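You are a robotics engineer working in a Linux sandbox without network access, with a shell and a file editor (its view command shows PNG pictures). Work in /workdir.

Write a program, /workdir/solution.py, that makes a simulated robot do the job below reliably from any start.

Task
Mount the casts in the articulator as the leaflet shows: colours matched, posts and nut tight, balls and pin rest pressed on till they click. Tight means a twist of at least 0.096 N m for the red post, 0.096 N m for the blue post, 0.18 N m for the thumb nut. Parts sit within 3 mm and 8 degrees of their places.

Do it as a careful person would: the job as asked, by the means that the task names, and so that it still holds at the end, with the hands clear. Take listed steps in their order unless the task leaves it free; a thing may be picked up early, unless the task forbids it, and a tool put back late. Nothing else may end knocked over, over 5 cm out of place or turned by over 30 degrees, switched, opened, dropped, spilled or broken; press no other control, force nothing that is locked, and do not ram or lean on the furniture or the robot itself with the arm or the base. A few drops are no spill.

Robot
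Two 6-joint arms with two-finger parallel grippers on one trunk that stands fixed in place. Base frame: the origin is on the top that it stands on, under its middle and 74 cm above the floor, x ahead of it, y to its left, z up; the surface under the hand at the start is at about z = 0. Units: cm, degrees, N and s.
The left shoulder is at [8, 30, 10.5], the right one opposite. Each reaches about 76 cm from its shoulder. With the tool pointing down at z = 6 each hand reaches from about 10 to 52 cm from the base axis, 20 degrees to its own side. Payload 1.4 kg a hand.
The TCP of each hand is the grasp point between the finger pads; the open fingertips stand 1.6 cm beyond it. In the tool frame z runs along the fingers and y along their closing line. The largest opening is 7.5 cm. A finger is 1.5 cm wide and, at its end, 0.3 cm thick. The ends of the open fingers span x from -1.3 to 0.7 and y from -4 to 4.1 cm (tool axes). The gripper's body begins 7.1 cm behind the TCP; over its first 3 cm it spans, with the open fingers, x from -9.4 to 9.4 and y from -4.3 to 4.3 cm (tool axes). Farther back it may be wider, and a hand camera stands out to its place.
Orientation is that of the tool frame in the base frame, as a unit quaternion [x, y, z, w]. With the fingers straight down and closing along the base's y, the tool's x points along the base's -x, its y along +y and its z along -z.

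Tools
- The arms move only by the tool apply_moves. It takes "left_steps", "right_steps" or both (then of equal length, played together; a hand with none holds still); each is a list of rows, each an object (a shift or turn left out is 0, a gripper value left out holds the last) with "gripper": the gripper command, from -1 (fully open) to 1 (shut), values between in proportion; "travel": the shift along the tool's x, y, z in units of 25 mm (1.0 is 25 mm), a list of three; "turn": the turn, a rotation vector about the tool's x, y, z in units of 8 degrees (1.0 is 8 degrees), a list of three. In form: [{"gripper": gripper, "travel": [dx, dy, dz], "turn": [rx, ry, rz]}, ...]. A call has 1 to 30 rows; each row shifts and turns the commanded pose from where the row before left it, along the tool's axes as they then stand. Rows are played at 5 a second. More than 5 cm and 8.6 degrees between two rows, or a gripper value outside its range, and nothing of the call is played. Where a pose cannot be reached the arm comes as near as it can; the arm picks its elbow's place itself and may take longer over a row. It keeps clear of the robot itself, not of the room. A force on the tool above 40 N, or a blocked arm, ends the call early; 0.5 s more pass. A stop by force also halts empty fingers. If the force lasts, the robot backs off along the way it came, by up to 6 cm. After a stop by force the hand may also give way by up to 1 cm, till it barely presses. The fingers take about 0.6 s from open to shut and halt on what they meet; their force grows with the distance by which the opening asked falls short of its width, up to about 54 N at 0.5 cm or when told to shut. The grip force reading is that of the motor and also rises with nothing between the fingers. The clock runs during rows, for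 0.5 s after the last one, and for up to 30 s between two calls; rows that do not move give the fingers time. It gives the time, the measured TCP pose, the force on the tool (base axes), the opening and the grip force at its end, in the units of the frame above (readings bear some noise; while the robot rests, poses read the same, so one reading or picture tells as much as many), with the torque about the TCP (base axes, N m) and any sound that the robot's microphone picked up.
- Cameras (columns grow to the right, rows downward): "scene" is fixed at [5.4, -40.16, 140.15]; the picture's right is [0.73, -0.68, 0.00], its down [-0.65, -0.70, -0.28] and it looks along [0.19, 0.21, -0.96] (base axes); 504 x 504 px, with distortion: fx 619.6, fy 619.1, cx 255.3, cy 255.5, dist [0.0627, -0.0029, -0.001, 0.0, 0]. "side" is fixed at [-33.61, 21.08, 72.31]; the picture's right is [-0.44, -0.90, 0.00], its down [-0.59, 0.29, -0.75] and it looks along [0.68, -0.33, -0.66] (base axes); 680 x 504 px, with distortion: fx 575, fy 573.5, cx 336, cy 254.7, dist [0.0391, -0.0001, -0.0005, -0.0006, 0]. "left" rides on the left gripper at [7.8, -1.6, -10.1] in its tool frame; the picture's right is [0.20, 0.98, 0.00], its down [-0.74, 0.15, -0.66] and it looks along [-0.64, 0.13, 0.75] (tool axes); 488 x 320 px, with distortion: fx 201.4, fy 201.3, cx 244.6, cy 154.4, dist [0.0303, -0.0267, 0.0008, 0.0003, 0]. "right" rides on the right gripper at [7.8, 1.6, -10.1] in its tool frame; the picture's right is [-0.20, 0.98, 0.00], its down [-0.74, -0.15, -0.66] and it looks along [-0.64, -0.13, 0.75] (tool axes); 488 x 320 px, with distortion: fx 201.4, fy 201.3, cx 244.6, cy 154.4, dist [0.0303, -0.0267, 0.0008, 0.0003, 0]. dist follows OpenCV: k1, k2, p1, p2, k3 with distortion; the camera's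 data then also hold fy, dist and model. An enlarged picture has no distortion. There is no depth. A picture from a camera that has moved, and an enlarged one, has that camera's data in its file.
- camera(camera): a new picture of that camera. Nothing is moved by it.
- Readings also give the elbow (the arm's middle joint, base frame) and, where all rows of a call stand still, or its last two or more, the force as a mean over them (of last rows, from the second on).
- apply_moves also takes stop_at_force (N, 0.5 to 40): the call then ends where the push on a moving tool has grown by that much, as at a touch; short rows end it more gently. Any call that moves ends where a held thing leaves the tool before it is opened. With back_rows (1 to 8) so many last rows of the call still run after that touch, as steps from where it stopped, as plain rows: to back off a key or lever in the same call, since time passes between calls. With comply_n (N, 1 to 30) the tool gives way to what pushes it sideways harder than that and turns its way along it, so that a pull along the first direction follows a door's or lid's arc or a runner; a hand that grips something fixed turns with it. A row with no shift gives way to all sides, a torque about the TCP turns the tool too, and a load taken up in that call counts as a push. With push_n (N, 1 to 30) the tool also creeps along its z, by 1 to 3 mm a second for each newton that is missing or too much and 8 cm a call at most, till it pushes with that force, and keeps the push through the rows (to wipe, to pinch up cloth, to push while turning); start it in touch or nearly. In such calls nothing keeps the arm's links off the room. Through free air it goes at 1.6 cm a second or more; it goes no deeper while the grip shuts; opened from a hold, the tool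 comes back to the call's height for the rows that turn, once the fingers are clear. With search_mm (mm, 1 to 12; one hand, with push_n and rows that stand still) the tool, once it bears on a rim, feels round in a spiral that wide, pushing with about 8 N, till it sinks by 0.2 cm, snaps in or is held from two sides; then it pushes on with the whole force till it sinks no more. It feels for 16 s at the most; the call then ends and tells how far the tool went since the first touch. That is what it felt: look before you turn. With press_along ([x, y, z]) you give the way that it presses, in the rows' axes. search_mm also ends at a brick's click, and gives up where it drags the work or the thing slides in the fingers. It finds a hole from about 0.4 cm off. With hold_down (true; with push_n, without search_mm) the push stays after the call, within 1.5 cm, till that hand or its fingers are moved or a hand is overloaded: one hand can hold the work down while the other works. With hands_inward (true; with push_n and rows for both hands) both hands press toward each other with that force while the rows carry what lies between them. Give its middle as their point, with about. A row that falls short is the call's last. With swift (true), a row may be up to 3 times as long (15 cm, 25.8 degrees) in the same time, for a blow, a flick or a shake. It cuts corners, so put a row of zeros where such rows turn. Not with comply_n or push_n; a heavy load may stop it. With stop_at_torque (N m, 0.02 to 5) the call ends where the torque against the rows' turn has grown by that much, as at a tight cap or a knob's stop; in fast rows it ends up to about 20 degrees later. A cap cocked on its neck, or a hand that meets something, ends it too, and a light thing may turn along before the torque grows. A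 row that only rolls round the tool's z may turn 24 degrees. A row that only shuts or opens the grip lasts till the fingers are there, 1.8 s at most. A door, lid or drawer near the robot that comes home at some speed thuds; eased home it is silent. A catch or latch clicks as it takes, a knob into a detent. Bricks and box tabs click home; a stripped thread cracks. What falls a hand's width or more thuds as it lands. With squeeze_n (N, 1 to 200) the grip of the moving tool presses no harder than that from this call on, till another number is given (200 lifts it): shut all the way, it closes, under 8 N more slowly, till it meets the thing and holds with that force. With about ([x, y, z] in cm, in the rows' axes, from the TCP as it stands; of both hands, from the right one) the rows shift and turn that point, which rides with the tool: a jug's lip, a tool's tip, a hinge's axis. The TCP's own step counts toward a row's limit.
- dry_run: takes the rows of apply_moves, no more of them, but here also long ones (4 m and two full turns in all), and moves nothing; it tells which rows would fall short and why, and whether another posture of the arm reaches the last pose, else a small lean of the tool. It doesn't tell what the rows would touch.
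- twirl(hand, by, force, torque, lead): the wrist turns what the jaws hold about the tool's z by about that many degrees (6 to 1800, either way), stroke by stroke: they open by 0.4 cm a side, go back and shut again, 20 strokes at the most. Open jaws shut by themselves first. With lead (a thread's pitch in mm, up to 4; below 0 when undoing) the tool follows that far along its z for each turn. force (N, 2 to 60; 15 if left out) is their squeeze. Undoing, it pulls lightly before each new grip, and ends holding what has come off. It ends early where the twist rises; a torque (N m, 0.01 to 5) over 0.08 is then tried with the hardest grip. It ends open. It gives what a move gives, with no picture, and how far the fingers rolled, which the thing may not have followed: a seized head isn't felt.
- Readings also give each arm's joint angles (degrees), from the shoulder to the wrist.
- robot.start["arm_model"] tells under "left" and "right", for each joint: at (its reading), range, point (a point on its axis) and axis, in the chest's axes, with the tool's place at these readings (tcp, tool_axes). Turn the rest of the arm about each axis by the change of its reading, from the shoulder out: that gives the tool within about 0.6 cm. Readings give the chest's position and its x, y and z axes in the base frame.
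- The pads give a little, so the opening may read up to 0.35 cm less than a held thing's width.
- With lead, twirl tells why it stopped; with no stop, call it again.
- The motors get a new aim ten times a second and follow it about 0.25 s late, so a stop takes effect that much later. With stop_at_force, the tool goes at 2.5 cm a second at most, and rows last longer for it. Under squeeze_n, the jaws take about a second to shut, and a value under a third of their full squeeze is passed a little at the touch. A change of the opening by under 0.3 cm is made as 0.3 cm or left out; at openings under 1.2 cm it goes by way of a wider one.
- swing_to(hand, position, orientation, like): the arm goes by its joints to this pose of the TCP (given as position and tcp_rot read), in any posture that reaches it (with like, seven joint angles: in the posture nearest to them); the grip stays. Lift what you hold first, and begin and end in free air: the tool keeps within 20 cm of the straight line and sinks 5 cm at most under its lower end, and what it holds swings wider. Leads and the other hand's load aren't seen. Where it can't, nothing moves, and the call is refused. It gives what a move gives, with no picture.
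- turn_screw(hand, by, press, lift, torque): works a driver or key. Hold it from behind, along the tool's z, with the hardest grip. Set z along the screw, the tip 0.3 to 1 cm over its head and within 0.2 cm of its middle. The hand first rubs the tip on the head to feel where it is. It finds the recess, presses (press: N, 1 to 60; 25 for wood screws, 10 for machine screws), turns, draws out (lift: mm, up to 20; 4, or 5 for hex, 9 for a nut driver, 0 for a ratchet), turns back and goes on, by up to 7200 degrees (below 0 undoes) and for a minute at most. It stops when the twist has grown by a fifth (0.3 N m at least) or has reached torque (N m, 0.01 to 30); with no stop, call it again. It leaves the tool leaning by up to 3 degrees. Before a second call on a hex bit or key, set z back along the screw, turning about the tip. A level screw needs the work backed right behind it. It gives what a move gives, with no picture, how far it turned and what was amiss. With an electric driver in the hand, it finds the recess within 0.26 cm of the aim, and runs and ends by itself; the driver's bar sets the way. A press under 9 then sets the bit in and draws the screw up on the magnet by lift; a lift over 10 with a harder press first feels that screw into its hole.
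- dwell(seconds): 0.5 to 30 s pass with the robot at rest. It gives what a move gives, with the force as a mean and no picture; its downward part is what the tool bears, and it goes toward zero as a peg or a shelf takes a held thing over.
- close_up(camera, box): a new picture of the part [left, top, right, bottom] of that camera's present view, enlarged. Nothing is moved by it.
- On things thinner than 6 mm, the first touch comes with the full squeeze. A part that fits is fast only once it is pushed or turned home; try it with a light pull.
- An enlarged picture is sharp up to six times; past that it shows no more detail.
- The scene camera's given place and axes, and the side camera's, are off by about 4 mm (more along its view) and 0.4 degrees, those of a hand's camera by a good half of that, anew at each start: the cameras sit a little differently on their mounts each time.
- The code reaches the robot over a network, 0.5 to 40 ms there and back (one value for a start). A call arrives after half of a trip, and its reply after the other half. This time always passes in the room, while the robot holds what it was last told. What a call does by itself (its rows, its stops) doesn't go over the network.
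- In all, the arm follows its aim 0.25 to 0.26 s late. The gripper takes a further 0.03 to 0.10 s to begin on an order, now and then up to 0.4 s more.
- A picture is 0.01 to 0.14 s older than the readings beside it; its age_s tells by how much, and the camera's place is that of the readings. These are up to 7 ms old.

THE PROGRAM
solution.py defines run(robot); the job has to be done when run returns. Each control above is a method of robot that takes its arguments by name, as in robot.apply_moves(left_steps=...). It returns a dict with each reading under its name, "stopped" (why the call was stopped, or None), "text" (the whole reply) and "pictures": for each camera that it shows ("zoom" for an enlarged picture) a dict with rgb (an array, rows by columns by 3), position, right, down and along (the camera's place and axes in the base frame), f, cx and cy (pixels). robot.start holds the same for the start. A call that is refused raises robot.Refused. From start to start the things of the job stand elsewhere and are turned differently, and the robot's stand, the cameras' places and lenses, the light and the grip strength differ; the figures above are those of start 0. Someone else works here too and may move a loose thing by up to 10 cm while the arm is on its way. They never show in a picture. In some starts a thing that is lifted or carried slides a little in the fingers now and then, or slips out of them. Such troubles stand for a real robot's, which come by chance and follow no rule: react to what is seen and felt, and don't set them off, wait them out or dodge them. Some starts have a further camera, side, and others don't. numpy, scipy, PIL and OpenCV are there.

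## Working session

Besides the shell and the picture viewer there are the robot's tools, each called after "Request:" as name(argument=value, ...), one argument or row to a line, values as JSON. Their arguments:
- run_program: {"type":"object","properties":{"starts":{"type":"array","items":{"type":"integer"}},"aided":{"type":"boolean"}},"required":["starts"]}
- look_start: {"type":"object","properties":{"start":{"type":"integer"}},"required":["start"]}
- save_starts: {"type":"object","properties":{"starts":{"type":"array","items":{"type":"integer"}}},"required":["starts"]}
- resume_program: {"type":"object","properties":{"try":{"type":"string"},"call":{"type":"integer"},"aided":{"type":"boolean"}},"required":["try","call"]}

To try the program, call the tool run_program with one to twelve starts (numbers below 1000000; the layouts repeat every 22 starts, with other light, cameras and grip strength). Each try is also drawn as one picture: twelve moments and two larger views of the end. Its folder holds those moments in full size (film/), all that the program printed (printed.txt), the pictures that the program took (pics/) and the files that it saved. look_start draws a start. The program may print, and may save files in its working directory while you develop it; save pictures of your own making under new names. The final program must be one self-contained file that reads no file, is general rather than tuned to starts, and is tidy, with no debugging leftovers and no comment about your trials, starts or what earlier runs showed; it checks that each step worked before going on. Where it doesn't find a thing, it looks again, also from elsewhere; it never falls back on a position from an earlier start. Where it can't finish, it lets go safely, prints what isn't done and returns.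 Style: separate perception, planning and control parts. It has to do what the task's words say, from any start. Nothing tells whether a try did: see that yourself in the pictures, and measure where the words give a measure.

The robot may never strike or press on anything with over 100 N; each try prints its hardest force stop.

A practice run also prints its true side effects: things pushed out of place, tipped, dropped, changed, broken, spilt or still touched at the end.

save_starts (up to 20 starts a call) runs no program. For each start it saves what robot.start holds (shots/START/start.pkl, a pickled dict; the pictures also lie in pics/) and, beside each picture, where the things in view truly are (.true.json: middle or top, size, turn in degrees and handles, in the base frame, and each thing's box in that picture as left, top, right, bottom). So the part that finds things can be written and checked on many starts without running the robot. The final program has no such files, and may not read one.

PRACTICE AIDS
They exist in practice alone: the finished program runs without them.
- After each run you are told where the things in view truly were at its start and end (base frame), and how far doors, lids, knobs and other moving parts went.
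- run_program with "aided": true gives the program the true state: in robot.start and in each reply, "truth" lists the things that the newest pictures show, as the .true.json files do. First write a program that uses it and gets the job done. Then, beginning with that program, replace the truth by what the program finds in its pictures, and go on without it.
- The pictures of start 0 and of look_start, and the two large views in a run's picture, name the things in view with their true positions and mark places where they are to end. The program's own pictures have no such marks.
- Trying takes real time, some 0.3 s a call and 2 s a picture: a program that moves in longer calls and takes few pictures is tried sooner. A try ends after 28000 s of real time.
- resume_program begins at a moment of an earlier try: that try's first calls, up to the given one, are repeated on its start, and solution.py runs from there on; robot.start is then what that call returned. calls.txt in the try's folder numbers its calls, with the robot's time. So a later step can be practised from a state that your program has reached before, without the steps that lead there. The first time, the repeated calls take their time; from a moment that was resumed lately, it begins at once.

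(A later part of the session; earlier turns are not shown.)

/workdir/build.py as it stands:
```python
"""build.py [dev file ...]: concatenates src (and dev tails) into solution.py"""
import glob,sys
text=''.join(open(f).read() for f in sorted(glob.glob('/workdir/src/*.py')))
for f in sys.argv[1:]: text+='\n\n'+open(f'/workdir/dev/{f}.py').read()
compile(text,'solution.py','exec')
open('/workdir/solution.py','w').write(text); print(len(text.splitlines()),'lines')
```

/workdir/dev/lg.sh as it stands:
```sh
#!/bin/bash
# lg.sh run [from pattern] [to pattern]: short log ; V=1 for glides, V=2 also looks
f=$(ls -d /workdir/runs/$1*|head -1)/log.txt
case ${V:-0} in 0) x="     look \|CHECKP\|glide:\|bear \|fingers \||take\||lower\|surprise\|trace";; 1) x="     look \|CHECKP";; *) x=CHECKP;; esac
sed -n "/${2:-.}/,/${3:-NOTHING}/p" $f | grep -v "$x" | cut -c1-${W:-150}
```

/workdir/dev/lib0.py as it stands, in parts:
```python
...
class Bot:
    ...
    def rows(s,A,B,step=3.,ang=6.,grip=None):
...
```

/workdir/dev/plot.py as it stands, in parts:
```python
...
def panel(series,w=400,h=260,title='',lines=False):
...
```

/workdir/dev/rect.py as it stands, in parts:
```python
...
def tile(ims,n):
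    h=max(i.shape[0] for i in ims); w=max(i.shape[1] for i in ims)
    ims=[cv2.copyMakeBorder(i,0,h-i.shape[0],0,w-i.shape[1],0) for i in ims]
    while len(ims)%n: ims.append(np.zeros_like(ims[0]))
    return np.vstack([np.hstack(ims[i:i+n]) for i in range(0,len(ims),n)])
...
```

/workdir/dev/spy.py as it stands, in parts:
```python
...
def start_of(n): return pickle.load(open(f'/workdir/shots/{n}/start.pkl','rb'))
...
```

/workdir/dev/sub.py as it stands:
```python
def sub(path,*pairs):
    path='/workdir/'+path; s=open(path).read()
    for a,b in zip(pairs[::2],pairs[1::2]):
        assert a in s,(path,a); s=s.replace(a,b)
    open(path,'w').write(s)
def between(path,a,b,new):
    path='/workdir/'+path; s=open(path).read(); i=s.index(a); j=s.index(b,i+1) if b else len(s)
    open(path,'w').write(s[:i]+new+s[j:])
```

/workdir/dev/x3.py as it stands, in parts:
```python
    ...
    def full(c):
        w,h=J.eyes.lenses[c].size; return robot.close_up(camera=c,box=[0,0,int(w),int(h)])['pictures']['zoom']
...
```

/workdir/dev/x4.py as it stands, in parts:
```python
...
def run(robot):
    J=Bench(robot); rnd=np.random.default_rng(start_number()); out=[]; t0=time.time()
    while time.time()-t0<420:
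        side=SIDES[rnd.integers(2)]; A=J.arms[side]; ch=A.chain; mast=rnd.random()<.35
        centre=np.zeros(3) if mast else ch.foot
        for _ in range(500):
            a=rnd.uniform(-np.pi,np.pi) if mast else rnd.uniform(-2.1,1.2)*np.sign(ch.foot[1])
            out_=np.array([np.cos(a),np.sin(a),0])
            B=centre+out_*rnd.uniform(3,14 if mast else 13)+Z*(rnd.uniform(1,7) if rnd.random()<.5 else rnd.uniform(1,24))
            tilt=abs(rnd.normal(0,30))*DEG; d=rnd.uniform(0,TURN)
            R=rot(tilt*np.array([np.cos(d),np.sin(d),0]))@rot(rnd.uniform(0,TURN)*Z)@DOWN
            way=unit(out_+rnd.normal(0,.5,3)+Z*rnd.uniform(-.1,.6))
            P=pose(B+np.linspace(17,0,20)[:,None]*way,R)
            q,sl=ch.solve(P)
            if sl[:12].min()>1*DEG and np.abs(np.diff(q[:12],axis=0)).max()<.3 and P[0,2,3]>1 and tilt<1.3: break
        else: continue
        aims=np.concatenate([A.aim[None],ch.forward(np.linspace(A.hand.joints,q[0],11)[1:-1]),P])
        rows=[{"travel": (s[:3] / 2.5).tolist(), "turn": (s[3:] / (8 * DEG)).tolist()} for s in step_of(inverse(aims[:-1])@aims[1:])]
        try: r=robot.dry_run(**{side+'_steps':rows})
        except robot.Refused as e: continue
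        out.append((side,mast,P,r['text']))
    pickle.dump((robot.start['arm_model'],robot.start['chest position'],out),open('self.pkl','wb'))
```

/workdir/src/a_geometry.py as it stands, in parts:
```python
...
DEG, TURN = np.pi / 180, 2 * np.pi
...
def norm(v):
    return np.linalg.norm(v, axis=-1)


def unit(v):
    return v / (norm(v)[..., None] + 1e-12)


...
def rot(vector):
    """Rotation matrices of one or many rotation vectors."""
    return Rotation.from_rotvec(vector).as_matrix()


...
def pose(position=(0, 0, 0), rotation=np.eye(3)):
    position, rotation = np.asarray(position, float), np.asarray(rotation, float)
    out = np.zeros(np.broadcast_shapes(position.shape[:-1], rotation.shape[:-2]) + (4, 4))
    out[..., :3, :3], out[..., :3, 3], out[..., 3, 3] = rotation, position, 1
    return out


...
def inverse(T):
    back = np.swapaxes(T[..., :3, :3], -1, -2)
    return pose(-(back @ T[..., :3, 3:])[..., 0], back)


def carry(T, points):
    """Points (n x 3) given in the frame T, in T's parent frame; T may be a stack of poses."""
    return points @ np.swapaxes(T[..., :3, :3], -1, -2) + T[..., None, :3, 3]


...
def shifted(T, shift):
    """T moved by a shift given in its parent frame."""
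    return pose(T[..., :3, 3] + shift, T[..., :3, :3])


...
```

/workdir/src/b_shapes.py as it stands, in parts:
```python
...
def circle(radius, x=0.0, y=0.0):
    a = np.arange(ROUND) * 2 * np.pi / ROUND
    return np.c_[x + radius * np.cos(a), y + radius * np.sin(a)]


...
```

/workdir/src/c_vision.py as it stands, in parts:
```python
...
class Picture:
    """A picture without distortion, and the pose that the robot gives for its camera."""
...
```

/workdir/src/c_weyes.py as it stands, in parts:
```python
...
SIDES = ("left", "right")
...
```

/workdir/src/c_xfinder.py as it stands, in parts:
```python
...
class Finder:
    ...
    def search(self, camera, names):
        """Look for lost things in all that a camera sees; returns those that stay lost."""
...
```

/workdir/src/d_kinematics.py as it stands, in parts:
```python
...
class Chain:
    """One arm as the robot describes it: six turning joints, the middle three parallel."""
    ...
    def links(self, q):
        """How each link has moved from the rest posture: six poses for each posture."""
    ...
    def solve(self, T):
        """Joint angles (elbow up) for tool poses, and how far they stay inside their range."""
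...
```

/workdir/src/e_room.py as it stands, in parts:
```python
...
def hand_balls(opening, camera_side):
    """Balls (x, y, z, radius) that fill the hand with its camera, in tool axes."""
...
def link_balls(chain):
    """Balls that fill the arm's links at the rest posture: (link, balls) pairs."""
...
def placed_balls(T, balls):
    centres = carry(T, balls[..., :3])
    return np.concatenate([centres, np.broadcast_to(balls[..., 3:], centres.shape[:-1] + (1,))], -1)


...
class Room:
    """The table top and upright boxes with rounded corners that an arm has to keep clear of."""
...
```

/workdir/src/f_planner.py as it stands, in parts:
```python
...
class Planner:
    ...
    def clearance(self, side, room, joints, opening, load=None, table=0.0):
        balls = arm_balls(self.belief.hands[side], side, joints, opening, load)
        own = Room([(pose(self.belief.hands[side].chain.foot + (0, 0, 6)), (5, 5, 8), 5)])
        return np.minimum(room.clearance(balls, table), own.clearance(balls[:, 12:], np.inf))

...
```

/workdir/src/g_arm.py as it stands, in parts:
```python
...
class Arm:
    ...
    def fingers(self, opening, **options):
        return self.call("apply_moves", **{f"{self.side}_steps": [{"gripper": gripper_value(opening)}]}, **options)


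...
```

```bash
cd /workdir && cat dev/env.py && cat > dev/selfdata.py <<'EOF'
from env import *
import re,collections
def load():
    hits=[];free=[];C=collections.Counter()
    for f in sorted(glob.glob('/workdir/runs/033*/self.pkl')):
        model,chest,out=pickle.load(open(f,'rb')); chains={s:Chain(model[s],np.array(chest)) for s in SIDES}
        for side,mast,P,text in out:
            m=re.search(r'\(row (\d+): (.*?); short by ([\d.]+) cm and ([\d.]+) deg',text); ch=chains[side]
            if not m: C['free',mast]+=1; free+=[(side,ch,mast,T) for T in P[::3]]; continue
            k=int(m[1])-10; C[m[2][:40],mast,k>0]+=1
            if k<=0: continue
            step=P[1,:3,3]-P[0,:3,3]; T=shifted(P[k],-unit(step)*float(m[3]))
            if 'body' in m[2] and float(m[4])<2 and float(m[3])<2: hits.append((side,ch,mast,T,float(m[3]),float(m[4]),unit(step)))
            free+=[(side,ch,mast,T) for T in P[:max(k-1,0)][::-3]]
    return hits,free,C
if __name__=='__main__':
    hits,free,C=load(); print(len(hits),len(free)); [print(k,v) for k,v in sorted(C.items(),key=lambda x:-x[1])]
    print(np.percentile([h[4] for h in hits],[0,10,50,90,100]))
    import matplotlib
EOF
cd dev && python3 selfdata.py; cat plot.py
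```

```text
import sys,glob
src=''.join(open(f).read() for f in sorted(glob.glob('/workdir/src/*.py')))+open('/workdir/dev/spy.py').read()
exec(compile(src,'sol','exec'))
sys.path.insert(0,'/workdir/dev')
from rect import tile,out
2283 12683
("the arm would meet the robot's body", False, True) 1865
("the arm would meet the robot's body", True, False) 727
("the arm would meet the robot's body", True, True) 419
("the arm would meet the robot's body", False, False) 357
('free', True) 183
('free', False) 181
('joint 4 at its end (1 is at the shoulder', False, True) 121
('the arm would meet the other arm', True, False) 55
('joint 6 at its end (1 is at the shoulder', True, True) 21
('joint 4 at its end (1 is at the shoulder', True, True) 4
('joint 6 at its end (1 is at the shoulder', False, True) 3
("the arm can't take that pose from this p", False, True) 1
[0.3 0.4 0.7 1.  1.2]
import numpy as np,cv2
def panel(series,w=400,h=260,title='',lines=False):
    im=np.full((h,w,3),255,np.uint8); xs=np.concatenate([np.ravel(s[0]) for s in series]); ys=np.concatenate([np.ravel(s[1]) for s in series])
    x0,x1,y0,y1=xs.min(),xs.max()+1e-9,ys.min(),ys.max()+1e-9
    f=lambda x,y:(int(10+(x-x0)/(x1-x0)*(w-20)),int(h-10-(y-y0)/(y1-y0)*(h-35)))
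    if y0<0<y1: cv2.line(im,f(x0,0),f(x1,0),(200,200,200))
    if x0<0<x1: cv2.line(im,f(0,y0),f(0,y1),(200,200,200))
    for s,c in zip(series,[(255,0,0),(0,0,255),(0,150,0),(0,150,200),(150,0,150),(0,0,0)]):
        P=[f(x,y) for x,y in zip(*s[:2])]
        for p in P: cv2.circle(im,p,2,c,-1)
        if lines:
            for a,b in zip(P,P[1:]): cv2.line(im,a,b,c)
    cv2.putText(im,f'{title} x[{x0:.2f},{x1:.2f}] y[{y0:.2f},{y1:.2f}]',(4,14),0,.45,(0,0,0),1,cv2.LINE_AA); cv2.rectangle(im,(0,0),(w-1,h-1),(0,0,0))
    return imTraceback (most recent call last):
  File "/workdir/dev/selfdata.py", line 19, in <module>
    import matplotlib
ModuleNotFoundError: No module named 'matplotlib'
```

```bash
cd /workdir; cd dev && sed -i '/import matplotlib/d' selfdata.py && cat > self1.py <<'EOF'
from selfdata import *
from plot import panel
hits,free,C=load()
def mirror(side,P): return P*((1,1,1) if side=='left' else (1,-1,1))
ims=[]
for mast in (False,True):
    H=[h for h in hits if h[2]==mast]; rows=[]
    for side,ch,_,T,*_r in H:
        q=ch.solve(T)[0]; hb=hand_balls(7.5,1 if side=='right' else -1); B=placed_balls(T,hb)
        L=ch.links(q); LB=np.vstack([placed_balls(L[k],b) for k,b in link_balls(ch)[1:]])
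        A=np.vstack([B,LB]); c=np.zeros(3) if mast else ch.foot
        d=np.hypot(norm(A[:,:2]-c[:2]),np.maximum(A[:,2]-(99 if mast else 10.5),0))-A[:,3]; k=d.argmin()
        loc=np.r_[hb,np.full((len(LB),4),-20.)][k]
        rel=mirror(side,A[k,:3]-c)
        rows.append([d[k],A[k,2],loc[0],loc[2],np.arctan2(rel[1],rel[0])/DEG,k])
    R=np.array(rows); cam=R[:,2]>3; fing=(R[:,3]>-5); link=R[:,2]==-20; body=~(cam|fing|link)
    print(mast,[m.sum() for m in (cam,fing,body,link)])
    ims+=[panel([(R[m,0],R[m,1]) for m in (cam,fing,body,link) if m.any()],420,330,'dist vs z'),panel([(R[m,4],R[m,0]) for m in (cam,fing,body,link) if m.any()],420,330,'az vs dist')]
out(tile(ims,2))
EOF
python3 self1.py
```

```text
False [np.int64(568), np.int64(1267), np.int64(14), np.int64(15)]
True [np.int64(74), np.int64(136), np.int64(38), np.int64(171)]
```

View /workdir/pics/m1.png

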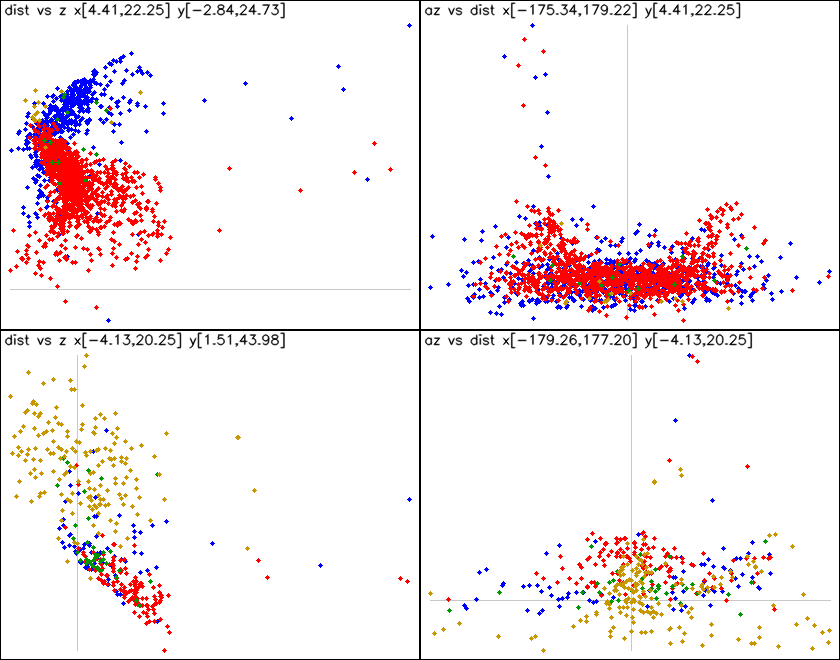

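```bash
cd /workdir/dev && cat > t19.py <<'EOF'
from env import *
ims=[]
for n,cam in ((9,'scene'),(0,'scene'),(0,'side'),(3,'scene'),(16,'scene'),(2,'scene')):
    s=start_of(n); p=s['pictures'][cam]; P=Picture(p); B=inverse(P.read_pose); im=p['rgb'][:,:,::-1].copy()
    K=np.array([[p['f'],0,p['cx']],[0,p['f'],p['cy']],[0,0,1]])
    def pr(X): return cv2.projectPoints(carry(B,np.array(X,float)),np.zeros(3),np.zeros(3),K,np.array(p.get('dist',[0]*5),float))[0][:,0].astype(int)
    for q in pr([(0,0,z) for z in range(0,70,5)]): cv2.circle(im,q.tolist(),2,(0,255,0),-1)
    for q in pr([(x,y,0) for x in(-20,-10,0) for y in (-10,0,10)]+[(6,30,0),(6,-30,0)]): cv2.circle(im,q.tolist(),2,(0,0,255),-1)
    c=pr([(0,0,10)])[0]; x0,y0=np.clip(c-130,0,np.array(im.shape[1::-1])-260); ims.append(cv2.resize(im[y0:y0+260,x0:x0+260],None,fx=1.4,fy=1.4)); print(n,cam,np.round(p['position']))
out(tile(ims,3))
EOF
python3 t19.py
```

```text
9 scene [ -6.  24. 108.]
0 scene [  5. -40. 140.]
0 side [-34.  21.  72.]
3 scene [ 15.  59. 147.]
16 scene [ -1.  24. 107.]
2 scene [ 57.   4. 112.]
```

View /workdir/pics/m1.png

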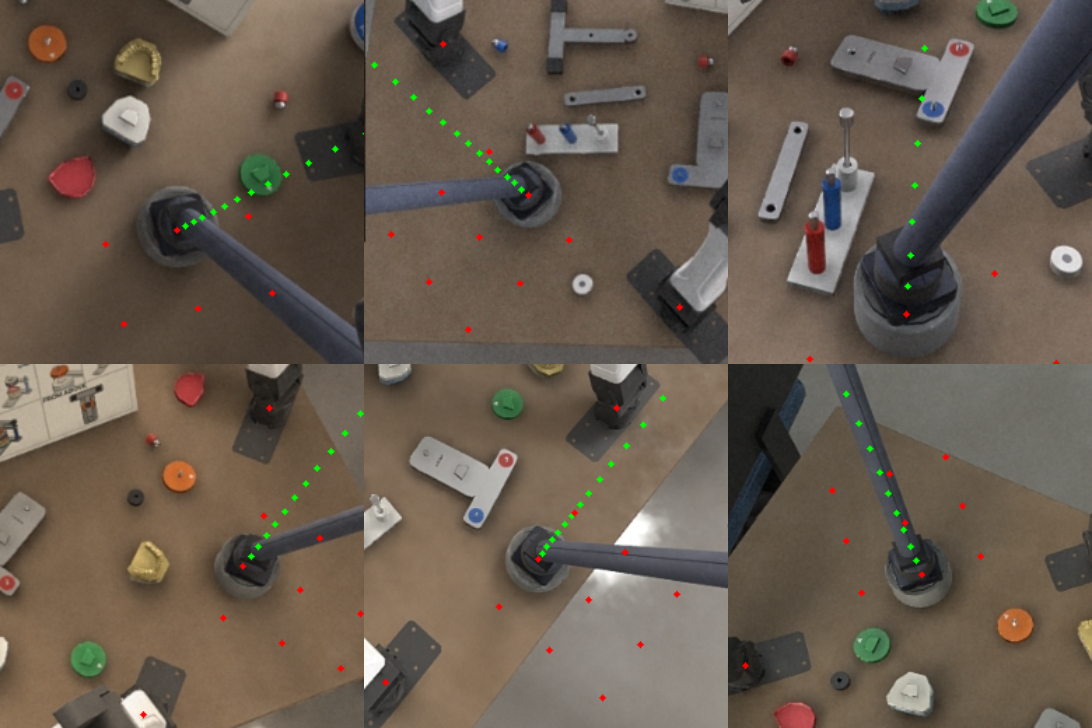

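```bash
cd /workdir/dev && cat > t19.py <<'EOF'
from env import *
for (n,cam),pts in zip(((9,'scene'),(0,'scene'),(0,'side'),(3,'scene'),(16,'scene')),(((364,352),(215,236)),((0,199),(130,191)),((347,0),(200,215)),((364,156),(275,182)),((364,203),(215,190)))):
    s=start_of(n); p=s['pictures'][cam]; P=Picture(p); B=inverse(P.read_pose); im=p['rgb']
    K=np.array([[p['f'],0,p['cx']],[0,p['f'],p['cy']],[0,0,1]]); D=np.array(p.get('dist',[0]*5),float)
    c=cv2.projectPoints(carry(B,np.array([(0,0,10.)])),np.zeros(3),np.zeros(3),K,D)[0][0,0].astype(int); o=np.clip(c-130,0,np.array(im.shape[1::-1])-260)
    for u in pts:
        r=P.read_pose[:3,:3]@np.r_[cv2.undistortPoints(np.array([[o+np.array(u)/1.4]],float),K,D)[0,0],1]; e=P.read_pose[:3,3]; print(n,cam,e-r*e[1]/r[1])
EOF
python3 t19.py
cat > self2.py <<'EOF'
from selfdata import *
from scipy.optimize import least_squares
hits,free,C=load()
M=np.diag([1,-1,1,1.])
def prep(S):
    T=[];L=[];Q=[]; ch0=[h[1] for h in hits if h[0]=='left'][0]
    for h in S: T.append(h[3] if h[0]=='left' else M@h[3]@M)
    T=np.array(T); q,sl=ch0.solve(T); return T,q,ch0
TH,QH,ch=prep(hits); TF,QF,_=prep(free)
pickle.dump((TH,QH,np.array([h[2] for h in hits]),np.array([h[0]=='left' for h in hits]),TF,QF,np.array([h[2] for h in free]),pickle.load(open('/workdir/runs/033_start0/self.pkl','rb'))[:2]),open('self_prep.pkl','wb'))
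print(np.percentile(QH/DEG,[1,50,99],axis=0)); print(ch.points,ch.rest/DEG,ch.wrist)
EOF
python3 self2.py
```

```text
9 scene [-13.11   0.    48.29]
9 scene [-2.45  0.   18.03]
0 scene [-11.98   0.    42.68]
0 scene [-2.76  0.   13.77]
0 side [-12.48   0.    48.63]
0 side [-2.16  0.   18.76]
3 scene [-9.11  0.   31.57]
3 scene [-2.02  0.   12.57]
16 scene [-13.46   0.    47.33]
16 scene [-3.84  0.   18.33]
[[-107.41  -64.85   88.76   23.48   41.   -107.69]
 [  31.85  -23.93  137.81   66.62   89.94   -2.82]
 [ 117.8    27.38  159.27   85.94  138.79  109.83]]
[[ 5.99 30.    6.4 ]
 [ 7.99 29.98 10.49]
 [19.45 29.9  34.28]
 [44.6  29.71 36.19]
 [48.46 29.68 28.75]
 [44.46 29.69 25.27]] [ 0.43 25.73 73.67 81.32 89.68  0.43] [44.5  29.71 28.8 ]
```

```bash
cd /workdir/dev && cat > self3.py <<'EOF'
from env import *
from plot import panel
TH,QH,MH,LH,TF,QF,MF,(model,chest)=pickle.load(open('self_prep.pkl','rb')); ch=Chain(model['left'],np.array(chest))
def frames(q):
    L=ch.links(q); I=np.broadcast_to(np.eye(4),L[0].shape)
    return dict(room=I,l1=L[0],l2=L[1],l3=L[2],l4=L[3],l5=L[4],tool=L[5]@ch.tool)
def dist(F,S,O,jac=False):
    n=len(F['room']); best=np.full(n,np.inf); J=np.zeros((n,4*len(S)+7*len(O))) if jac else None; who=np.zeros((n,2),int)
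    for j,(of,o) in enumerate(O):
        back=inverse(F[of]); a,b=o[:3],o[3:6]
        for sf in {s[0] for s in S}:
            if of!='room' and sf in('l3',) or of=='l2' and sf=='l4': continue
            idx=np.array([i for i,s in enumerate(S) if s[0]==sf]); P=np.array([S[i][1] for i in idx]); G=back@F[sf]
            p=carry(G,P[:,:3]); t=((p-a)@(b-a)/((b-a)@(b-a)+1e-9)).clip(0,1); v=p-a-t[...,None]*(b-a); d=norm(v)-P[:,3]-o[6]
            k=d.argmin(1); r=np.arange(n); m=d[r,k]<best; best[m]=d[r,k][m]; who[m]=np.c_[idx[k],np.full(n,j)][m]
            if jac:
                r=r[m]; k=k[m]; u=unit(v[r,k]); tt=t[r,k][:,None]; J[r]=0
                J[r[:,None],4*idx[k][:,None]+np.arange(4)]=np.c_[np.einsum('ni,nij->nj',u,G[r,:3,:3]),-np.ones(len(r))]
                J[r,4*len(S)+7*j:4*len(S)+7*j+7]=np.c_[-(1-tt)*u,-tt*u,-np.ones(len(r))]
    return best,J,who
def fit(S,O,its=40,scale=(.8,.15),frozen=()):
    FH,FF=frames(QH),frames(QF); x0=np.concatenate([s[1] for s in S]+[o[1] for o in O])
    for it in range(its):
        c=np.geomspace(*scale,its)[it]; d,J,who=dist(FH,S,O,True); e,K,_=dist(FF,S,O,True); m=e<0
        r=np.r_[d,e[m]]; A=np.vstack([J,K[m]]); w=1/(1+(r/c)**2); x=np.concatenate([s[1] for s in S]+[o[1] for o in O])
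        lam=np.full(len(x),1.0); lam[list(frozen)]=1e6
        dx=-np.linalg.solve(A.T*w@A+np.diag(lam),A.T@(w*r)+.002*(x-x0)); k=0
        for _,v in S+O: v+=.8*dx[k:k+len(v)]; k+=len(v)
    d,_,who=dist(FH,S,O); e=dist(FF,S,O)[0]
    for m in(~MH,MH): print('hits pct',np.percentile(d[m],[1,5,25,50,75,95,99]))
    print('free<-.3',(e<-.3).sum(),'of',len(e)); return d,who
def show(S,O,d,who):
    for i,(f,s) in enumerate(S): m=who[:,0]==i; m.any() and print(f,s,m.sum(),'%.2f'%np.median(abs(d[m])))
    for i,(f,s) in enumerate(O): m=who[:,1]==i; print(f,s,m.sum(),m.any() and '%.2f'%np.median(abs(d[m])))
A=lambda *v:np.array(v,float)
if __name__=='__main__':
    S=[('tool',A(x,y*s,z,r)) for s in(1,-1) for x,y,z,r in((0,3.8,1,.6),(-.7,4.1,-1.5,1.2),(-3.5,4.3,-1.5,1.2),(-.7,4.5,-4,1.3),(-4,4.5,-4,1.3),(-8,4.5,-4.5,1.3),(-.7,3,-6.7,1.5),(-8,3,-6.7,1.5))]
    S+=[('tool',A(*v)) for v in((-4.56,0,-10,3.4),(-4.56,0,-15,3.4),(8.6,-3,-11,1.5),(8.6,0,-11,1.5),(8.6,-3,-13,1.5),(8.6,0,-13,1.5),(3,-1,-11.7,1))]
    S+=[('l5',np.r_[ch.wrist,3.8]),('l4',np.r_[ch.points[4],4.3]),('l4',np.r_[ch.points[3],4.3]),('l3',np.r_[ch.points[2:4].mean(0)+3*Z,4.3])]
    O=[('room',A(6,30,0,6,30,5,6)),('room',A(4,22,.5,4,38,.5,3)),('room',A(8,22,.5,8,38,.5,3)),('l1',A(8,28,10.5,8,32,10.5,5.5)),('l2',np.r_[ch.points[1],ch.points[2],5]),('room',A(0,0,0,0,0,6,6.5)),('room',A(0,0,9,-13,0,47,4))]
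    d,who=fit(S,O,60); show(S,O,d,who); pickle.dump((S,O),open('self_fit.pkl','wb'))
EOF
time python3 self3.py
```

```text
hits pct [-0.51 -0.31 -0.1   0.    0.12  0.37  0.82]
hits pct [-0.74 -0.38 -0.12  0.01  0.13  0.53  0.81]
free<-.3 5 of 12683
tool [-0.12  3.51  0.5   0.86] 187 0.18
tool [-0.21  4.04 -2.22  0.93] 93 0.12
tool [-3.89  3.56 -3.75  1.85] 54 0.10
tool [ 0.15  5.28 -4.55  0.58] 119 0.09
tool [-4.66  4.45 -6.62  1.93] 57 0.10
tool [-8.1   5.06 -5.95  1.26] 103 0.09
tool [-0.45  5.2  -6.53  1.23] 168 0.09
tool [-7.39  1.83 -7.35  1.88] 11 0.09
tool [ 0.27 -3.89  0.74  0.37] 199 0.17
tool [ 0.15 -4.71 -3.25  0.66] 115 0.10
tool [-3.04 -3.12 -2.85  1.98] 80 0.13
tool [ 0.29 -5.89 -6.04  0.42] 167 0.09
tool [-5.24 -3.97 -6.3   2.37] 96 0.12
tool [-8.43 -5.44 -6.18  0.99] 149 0.12
tool [-2.18 -5.55 -6.44  0.74] 47 0.08
tool [-7.21 -1.73 -7.34  2.27] 28 0.11
tool [-4.53  0.01 -9.46  3.27] 1 0.00
tool [ -4.77   0.13 -14.55   3.03] 7 0.13
tool [  8.69  -1.8  -11.29   1.26] 422 0.13
tool [  7.58  -1.73 -10.25   1.28] 105 0.12
tool [  8.32  -2.84 -12.5   -0.12] 10 0.06
tool [  8.23  -0.95 -12.06   0.49] 18 0.11
tool [  2.89  -1.06 -11.46   0.59] 2 0.00
l5 [44.35 29.57 29.76  2.7 ] 10 0.03
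l4 [51.24 30.04 28.24  2.94] 26 0.13
l4 [44.42 29.86 36.3   4.56] 8 0.04
l3 [32.06 29.7  38.17  4.42] 1 0.00
room [ 4.68 29.37  0.03  5.38 29.97  4.87  5.74] 2 0.00
room [ 4.28 22.22  1.4   4.7  38.07  3.57  3.51] 20 0.14
room [ 7.33 21.21  4.19  7.52 38.08  4.31  2.91] 403 0.18
l1 [ 8.25 29.81 10.33  6.32 31.4   9.72  4.82] 1028 0.09
l2 [ 9.78 30.37 13.45 13.95 29.16 35.86  4.64] 408 0.13
room [ 2.09 -0.31  3.64 -0.    0.08  7.98  3.62] 224 0.16
room [  0.2    0.06   9.07 -13.15  -0.11  46.95   2.22] 198 0.11
real	0m17.340s
user	0m23.080s
sys	0m0.344s
```

```bash
cd /workdir/dev && cat > self4.py <<'EOF'
from self3 import *
S=[('tool',b.copy()) for b in hand_balls(7.5,-1)]+[('l5',np.r_[ch.wrist,2.9]),('l4',np.r_[ch.points[4]+(1.5,0,0),3.5]),('l4',np.r_[ch.points[3],4.3])]
O=[('room',A(6,22,3,6,38,3,4)),('l1',A(8,30,10.5,6,30,10,4.8)),('l2',A(9.8,30,13.5,14,30,35.8,4.6)),('room',A(0,0,2,0,0,7,4.5)),('room',A(0,0,9,-13,0,47,2.2))]
import self3; self3.QF=QF[::4]
d,who=fit(S,O,25,frozen=range(4*len(S))); 
show([],O,d,who)
for i,(f,s) in enumerate(S):
    m=who[:,0]==i
    if m.sum()>25: print(f,s,m.sum(),np.percentile(d[m],[10,50,90]))
EOF
time python3 self4.py; cd ..; python3 - <<'EOF'
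import sys; sys.path.insert(0,'/workdir/dev')
from sub import *
sub('dev/x4.py',"t0=time.time()\n","t0=time.time()\n    for A in J.arms.values(): A.fingers(3.0)\n","<420","<100")
EOF
python3 build.py spy x4
```

```text
hits pct [-1.12 -0.64 -0.21  0.01  0.23  0.71  1.  ]
hits pct [-0.93 -0.6  -0.22  0.02  0.27  0.84  1.5 ]
free<-.3 12 of 3171
room [ 6.72 22.01  3.16  6.47 37.51  3.79  3.86] 458 0.23
l1 [ 7.88 29.79  9.09  5.89 30.53 10.41  5.29] 1024 0.26
l2 [ 9.26 30.5  13.43 13.86 29.48 35.83  4.4 ] 380 0.14
room [ 1.78 -0.4   2.95 -0.1  -0.28  6.67  4.  ] 234 0.25
room [  0.05   0.22   9.02 -13.15  -0.9   46.94   1.93] 187 0.25
tool [0.4  3.9  1.45 0.15] 101 [-0.32  0.08  0.41]
tool [ 0.07  4.22 -0.7   0.47] 29 [-0.27  0.02  0.25]
tool [-0.3   4.6  -2.4   0.85] 50 [-0.22  0.06  0.32]
tool [-5.9   4.85 -3.4   1.1 ] 46 [-0.8  -0.35 -0.04]
tool [-0.55  4.85 -3.4   1.1 ] 92 [-0.37  0.01  0.54]
tool [-8.2   4.95 -4.7   1.2 ] 75 [-0.55  0.03  0.42]
tool [-2.54  4.95 -4.7   1.2 ] 26 [-0.15  0.13  0.72]
tool [-0.65  4.95 -4.7   1.2 ] 121 [-0.1   0.4   0.88]
tool [ 0.4  -3.9   1.45  0.15] 116 [-0.58  0.06  0.41]
tool [-0.3  -4.6  -2.4   0.85] 28 [-0.21  0.09  0.55]
tool [-5.9  -4.85 -3.4   1.1 ] 48 [-0.83 -0.37  0.09]
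tool [-0.55 -4.85 -3.4   1.1 ] 89 [-0.39  0.    0.38]
tool [-8.2  -4.95 -4.7   1.2 ] 144 [-0.5  0.1  0.7]
tool [-6.31 -4.95 -4.7   1.2 ] 30 [-0.11  0.34  0.87]
tool [-2.54 -4.95 -4.7   1.2 ] 28 [-0.17  0.06  0.49]
tool [-0.65 -4.95 -4.7   1.2 ] 97 [0.02 0.42 0.79]
tool [  8.6   -1.75 -11.     1.9 ] 566 [-0.5  -0.06  0.26]
2690 lines
real	0m6.851s
user	0m9.259s
sys	0m0.571s
```

Request:
run_program(
  starts=[3],
  aided=true,
)

```text
start 3: the program ran to its end; ended at 17 s after 453 calls; force stops 0; side effects: none; picture: runs/034_start3/film.png
truly, at the start (base frame, cm): articulator base middle [38.9, 11.2, 1.4], turned -14.0 degrees; cross beam middle [55.3, 30.4, 0.5], turned -143.0 degrees; green mounting plate middle [17.9, 24.9, 0.8], turned -98.0 degrees; lower cast middle [14.7, 6.2, 1.9], turned -94.0 degrees; wax bite middle [20.6, -28.4, 0.5], turned 93.0 degrees; upper cast middle [32.7, 31.6, 2.2], turned -152.0 degrees; orange mounting plate middle [15.9, -11.3, 1.5], turned -68.0 degrees; upper arm middle [61.2, 19.3, 0.8], turned -37.0 degrees; incisal pin middle [45.0, 32.1, 7.0], turned -118.0 degrees; red post middle [49.9, 41.1, 5.2], turned -118.0 degrees; red hinge ball middle [22.4, -15.7, 0.9], turned 162.0 degrees; blue post middle [47.5, 36.5, 5.2], turned -118.0 degrees; blue hinge ball middle [67.1, 37.0, 0.9], turned -137.0 degrees; pin rest middle [68.9, 44.3, 0.6], turned 141.0 degrees; thumb nut middle [21.4, -4.5, 0.8], turned -120.0 degrees; putty base tub middle [25.5, -41.0, 3.8], turned -125.0 degrees
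truly, at the end (base frame, cm): articulator base middle [38.9, 11.2, 1.4], turned -14.0 degrees; cross beam middle [55.3, 30.4, 0.5], turned -143.0 degrees; green mounting plate middle [17.9, 24.9, 0.8], turned -98.0 degrees; lower cast middle [14.7, 6.2, 1.9], turned -94.0 degrees; wax bite middle [20.6, -28.4, 0.5], turned 93.0 degrees; upper cast middle [32.7, 31.6, 2.2], turned -152.0 degrees; orange mounting plate middle [15.9, -11.3, 1.5], turned -68.0 degrees; upper arm middle [61.2, 19.3, 0.8], turned -37.0 degrees; incisal pin middle [45.0, 32.1, 7.0], turned -118.0 degrees; red post middle [49.9, 41.1, 5.2], turned -118.0 degrees; red hinge ball middle [22.4, -15.7, 0.9], turned 162.0 degrees; blue post middle [47.5, 36.5, 5.2], turned -118.0 degrees; blue hinge ball middle [67.1, 37.0, 0.9], turned -137.0 degrees; pin rest middle [68.9, 44.3, 0.6], turned 141.0 degrees; thumb nut middle [21.4, -4.5, 0.8], turned -120.0 degrees; putty base tub middle [25.5, -41.0, 3.8], turned -125.0 degrees
```

```bash
cd /workdir/dev && sed -i "s/def load():/def load(run='033'):/; s#'/workdir/runs/033\*/self.pkl'#f'/workdir/runs/{run}*/self.pkl'#" selfdata.py && cat > self5.py <<'EOF'
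from selfdata import load
from self3 import *
hits,free,C=load('034'); M=np.diag([1,-1,1,1.])
T=np.array([h[3] if h[0]=='left' else M@h[3]@M for h in hits]); q=ch.solve(T)[0]
S,O=pickle.load(open('self_fit.pkl','rb'))
for shift in (0,2.25):
    S2=[(f,s-(0,np.sign(s[1])*shift,0,0) if f=='tool' and abs(s[1])>3 and s[2]>-7 else s) for f,s in S]
    d,_,who=dist(frames(q),S2,O); print(shift,len(d),np.percentile(d,[1,5,25,50,75,95,99]))
    for i,(f,s) in enumerate(S2):
        m=who[:,0]==i
        if m.sum()>5 and shift: print('  ',s,m.sum(),np.percentile(d[m],[10,50,90]))
EOF
python3 self5.py
```

```text
0 227 [-2.5  -2.24 -1.84 -0.85 -0.08  0.31  0.62]
2.25 227 [-0.76 -0.45 -0.1   0.06  0.19  0.54  0.91]
   [-0.12  1.26  0.5   0.86] 24 [-0.38  0.07  0.56]
   [ 0.15  3.03 -4.55  0.58] 10 [-0.04  0.04  0.28]
   [-8.1   2.81 -5.95  1.26] 7 [0.07 0.17 0.27]
   [-0.45  2.95 -6.53  1.23] 23 [0.   0.12 0.52]
   [ 0.27 -1.64  0.74  0.37] 15 [-0.45  0.01  0.26]
   [ 0.15 -2.46 -3.25  0.66] 6 [-0.24 -0.06  0.09]
   [ 0.29 -3.64 -6.04  0.42] 16 [-0.18  0.08  0.21]
   [-5.24 -1.72 -6.3   2.37] 9 [-0.1   0.07  0.28]
   [-8.43 -3.19 -6.18  0.99] 11 [-0.18  0.07  0.17]
   [  8.69  -1.8  -11.29   1.26] 49 [-0.37 -0.02  0.23]
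   [  7.58  -1.73 -10.25   1.28] 15 [-0.43  0.02  0.23]
```

```bash
cd /workdir/dev && cat > self6.py <<'EOF'
from selfdata import load
from self3 import *
from scipy.optimize import least_squares
hits,free,C=load('034'); M=np.diag([1,-1,1,1.])
q2=ch.solve(np.array([h[3] if h[0]=='left' else M@h[3]@M for h in hits]))[0]
F0=A((0.1,0.1,0.6,0.5),(0,0.5,-2.7,0.9),(-3.5,-0.3,-3.3,1.9),(0.1,1.9,-5.7,0.7),(-4.9,0.5,-6.4,2.1),(-8.3,1.5,-6.1,1.1))
H0=A((8.7,-1.8,-11.3,1.26),(7.6,-1.7,-10.3,1.3)); B0=A(3.4,9.5,2.7,3.2,4.0,.5, 1.5, 4.8,4.8,1.5, 4.6,4.0,3.4,3, 2.1,3.3,3.0,2.9,3.3)
x0=np.r_[F0.ravel(),H0.ravel(),B0]
def model(x,L,opening):
    F,H,b=x[:24].reshape(6,4),x[24:32].reshape(2,4),x[32:]
    tool=np.vstack([(F+(0,opening/2,0,0))*(1,s,1,1) for s in(1,-1)]+[H,[(-7.3,1.8,-7.3,b[14]),(-7.3,-1.8,-7.3,b[14]),(-4.6,0,-9.5,b[15]),(-4.6,0,-14.5,b[16]),(-4.56,0,-17.5,b[17])]])
    B=np.concatenate([placed_balls(L[5]@ch.tool,tool),placed_balls(L[3],np.array([np.r_[ch.points[4],b[18]],np.r_[ch.points[3],4.3]]))],1)
    lean=rot(-19*DEG*Y)
    room=Room([(pose(ch.foot),(b[0],b[1],2*b[2]),.1),(pose(),(b[3],b[3],2*b[4]),b[3]),(pose((0,0,9),lean)@pose(40*Z),(b[5],b[5],40),b[5])])
    s,e=ch.points[1:3]; ax=ch.axes[1]; top=ch.foot+s[2]*Z
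    own=np.concatenate([placed_balls(L[0],np.array([np.r_[s+b[9]*ax,b[7]],np.r_[s-b[9]*ax,b[7]],np.r_[top,b[8]]])),placed_balls(L[1],np.array([np.r_[s+f*(e-s),r] for f,r in zip((.15,.3,.45,.6),b[10:14])]))],1)
    d=(norm(B[:,:-3,None,:3]-own[:,None,:,:3])-B[:,:-3,None,3]-own[:,None,:,3]).min((1,2))
    return np.minimum(d,room.clearance(B,np.inf)-b[6])
L1,L2,L3=ch.links(QH),ch.links(q2),ch.links(QF[::6])
def res(x): return np.r_[model(x,L1,7.5),model(x,L2,3),np.minimum(model(x,L3,7.5),0),.3*(x-x0)]
r=least_squares(res,x0,diff_step=None,loss='soft_l1',f_scale=.3,max_nfev=14,jac=lambda x:np.array([(res(x+.02*e)-r0)/.02 for r0 in[res(x)] for e in np.eye(len(x))]).T)
x=r.x.round(1); print(x[:24].reshape(6,4),x[24:32].reshape(2,4),x[32:])
d=model(x,L1,7.5)
for v in(d[~MH],d[MH],model(x,L2,3)): print(np.percentile(v,[0,1,5,25,50,75,95,99,100]))
print((model(x,ch.links(QF),7.5)<-.3).sum())
EOF
time python3 self6.py
```

```text
[[ 0.1  0.   0.6  0.6]
 [ 0.1  0.8 -2.9  0.8]
 [-3.5 -0.5 -3.6  2.2]
 [-0.2  1.6 -6.2  1.2]
 [-4.4  0.8 -6.8  1.9]
 [-8.   1.2 -6.2  1.5]] [[  8.6  -1.9 -11.3   1.3]
 [  7.1  -1.9 -10.3   1.4]] [ 1.7  8.8  2.2  1.9  3.6 -0.2  2.5  5.   4.8 -0.   4.9  3.9  4.1  3.   2.2  3.7  3.   3.   3.7]
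[-1.46 -0.74 -0.46 -0.18 -0.03  0.13  0.38  0.62  1.13]
[-1.3  -0.98 -0.73 -0.23  0.05  0.26  1.03  1.88  2.5 ]
[-0.96 -0.87 -0.56 -0.16  0.    0.17  0.97  1.49  2.3 ]
18
real	0m20.875s
user	0m19.436s
sys	0m2.448s
```

```bash
cd /workdir && V=2 dev/lg.sh 031_start16 'do lower' 'TROUBLE in check' | grep -v glide | tail -14 | cut -c1-170; python3 dev/view.py 031_start16 472-479 3
```

```text
[467 638s]    in hand [ 0.11  0.03  0.07  0.07  0.16 -0.44]
[467 638s] ||lower right lower cast .
[469 640s]     look r lower cast m0.80 l32 d0.08 | green plate m0.66 l1 d0.08 | base m0.74 l58 d0.06
[471 642s]     look r lower cast m0.61 l1 d0.06 | green plate m0.00 l0 d0.05 | base m0.60 l57 d0.11
[473 643s]     look r lower cast m0.17 l30 d0.27 | green plate m0.01 l5 d0.07 | base m0.18 l20 d0.41
[474 643s]     look s lower cast m0.84 l13 d0.02 | green plate m0.67 l1 d0.54 | base m0.74 l53 d0.04
[474 643s]    = lower cast: true xy [-0.1  -0.12] z [3.3, 7.1] yaw 0 tilt 0 | belief [ 0.04 -0.03  0.93] yaw 0.2 tilt 0.3
[476 646s]     look r lower cast m0.01 l28 d0.02 | green plate m0.01 l1 d0.02 | base m0.20 l24 d0.04
[476 646s]    sank to 0.04 [0. 0. 0.] 2.5 0
[476 646s]    = lower cast: true xy [-0.08 -0.02] z [2.5, 6.2] yaw 0 tilt 0 | belief [-0.06  0.11  0.04] yaw -0.4 tilt 0.1
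[477 648s]    fingers 7.5 0.1 {}
[479 650s]     look r lower cast m0.28 l31 d0.30 | green plate m0.01 l3 d0.09 | base m0.25 l34 d0.12
[479 650s]    astray 0.11 0.00 0.4
[479 650s] |||TROUBLE in check_seated : the lower cast is not where it was @ ['check_seated']
```

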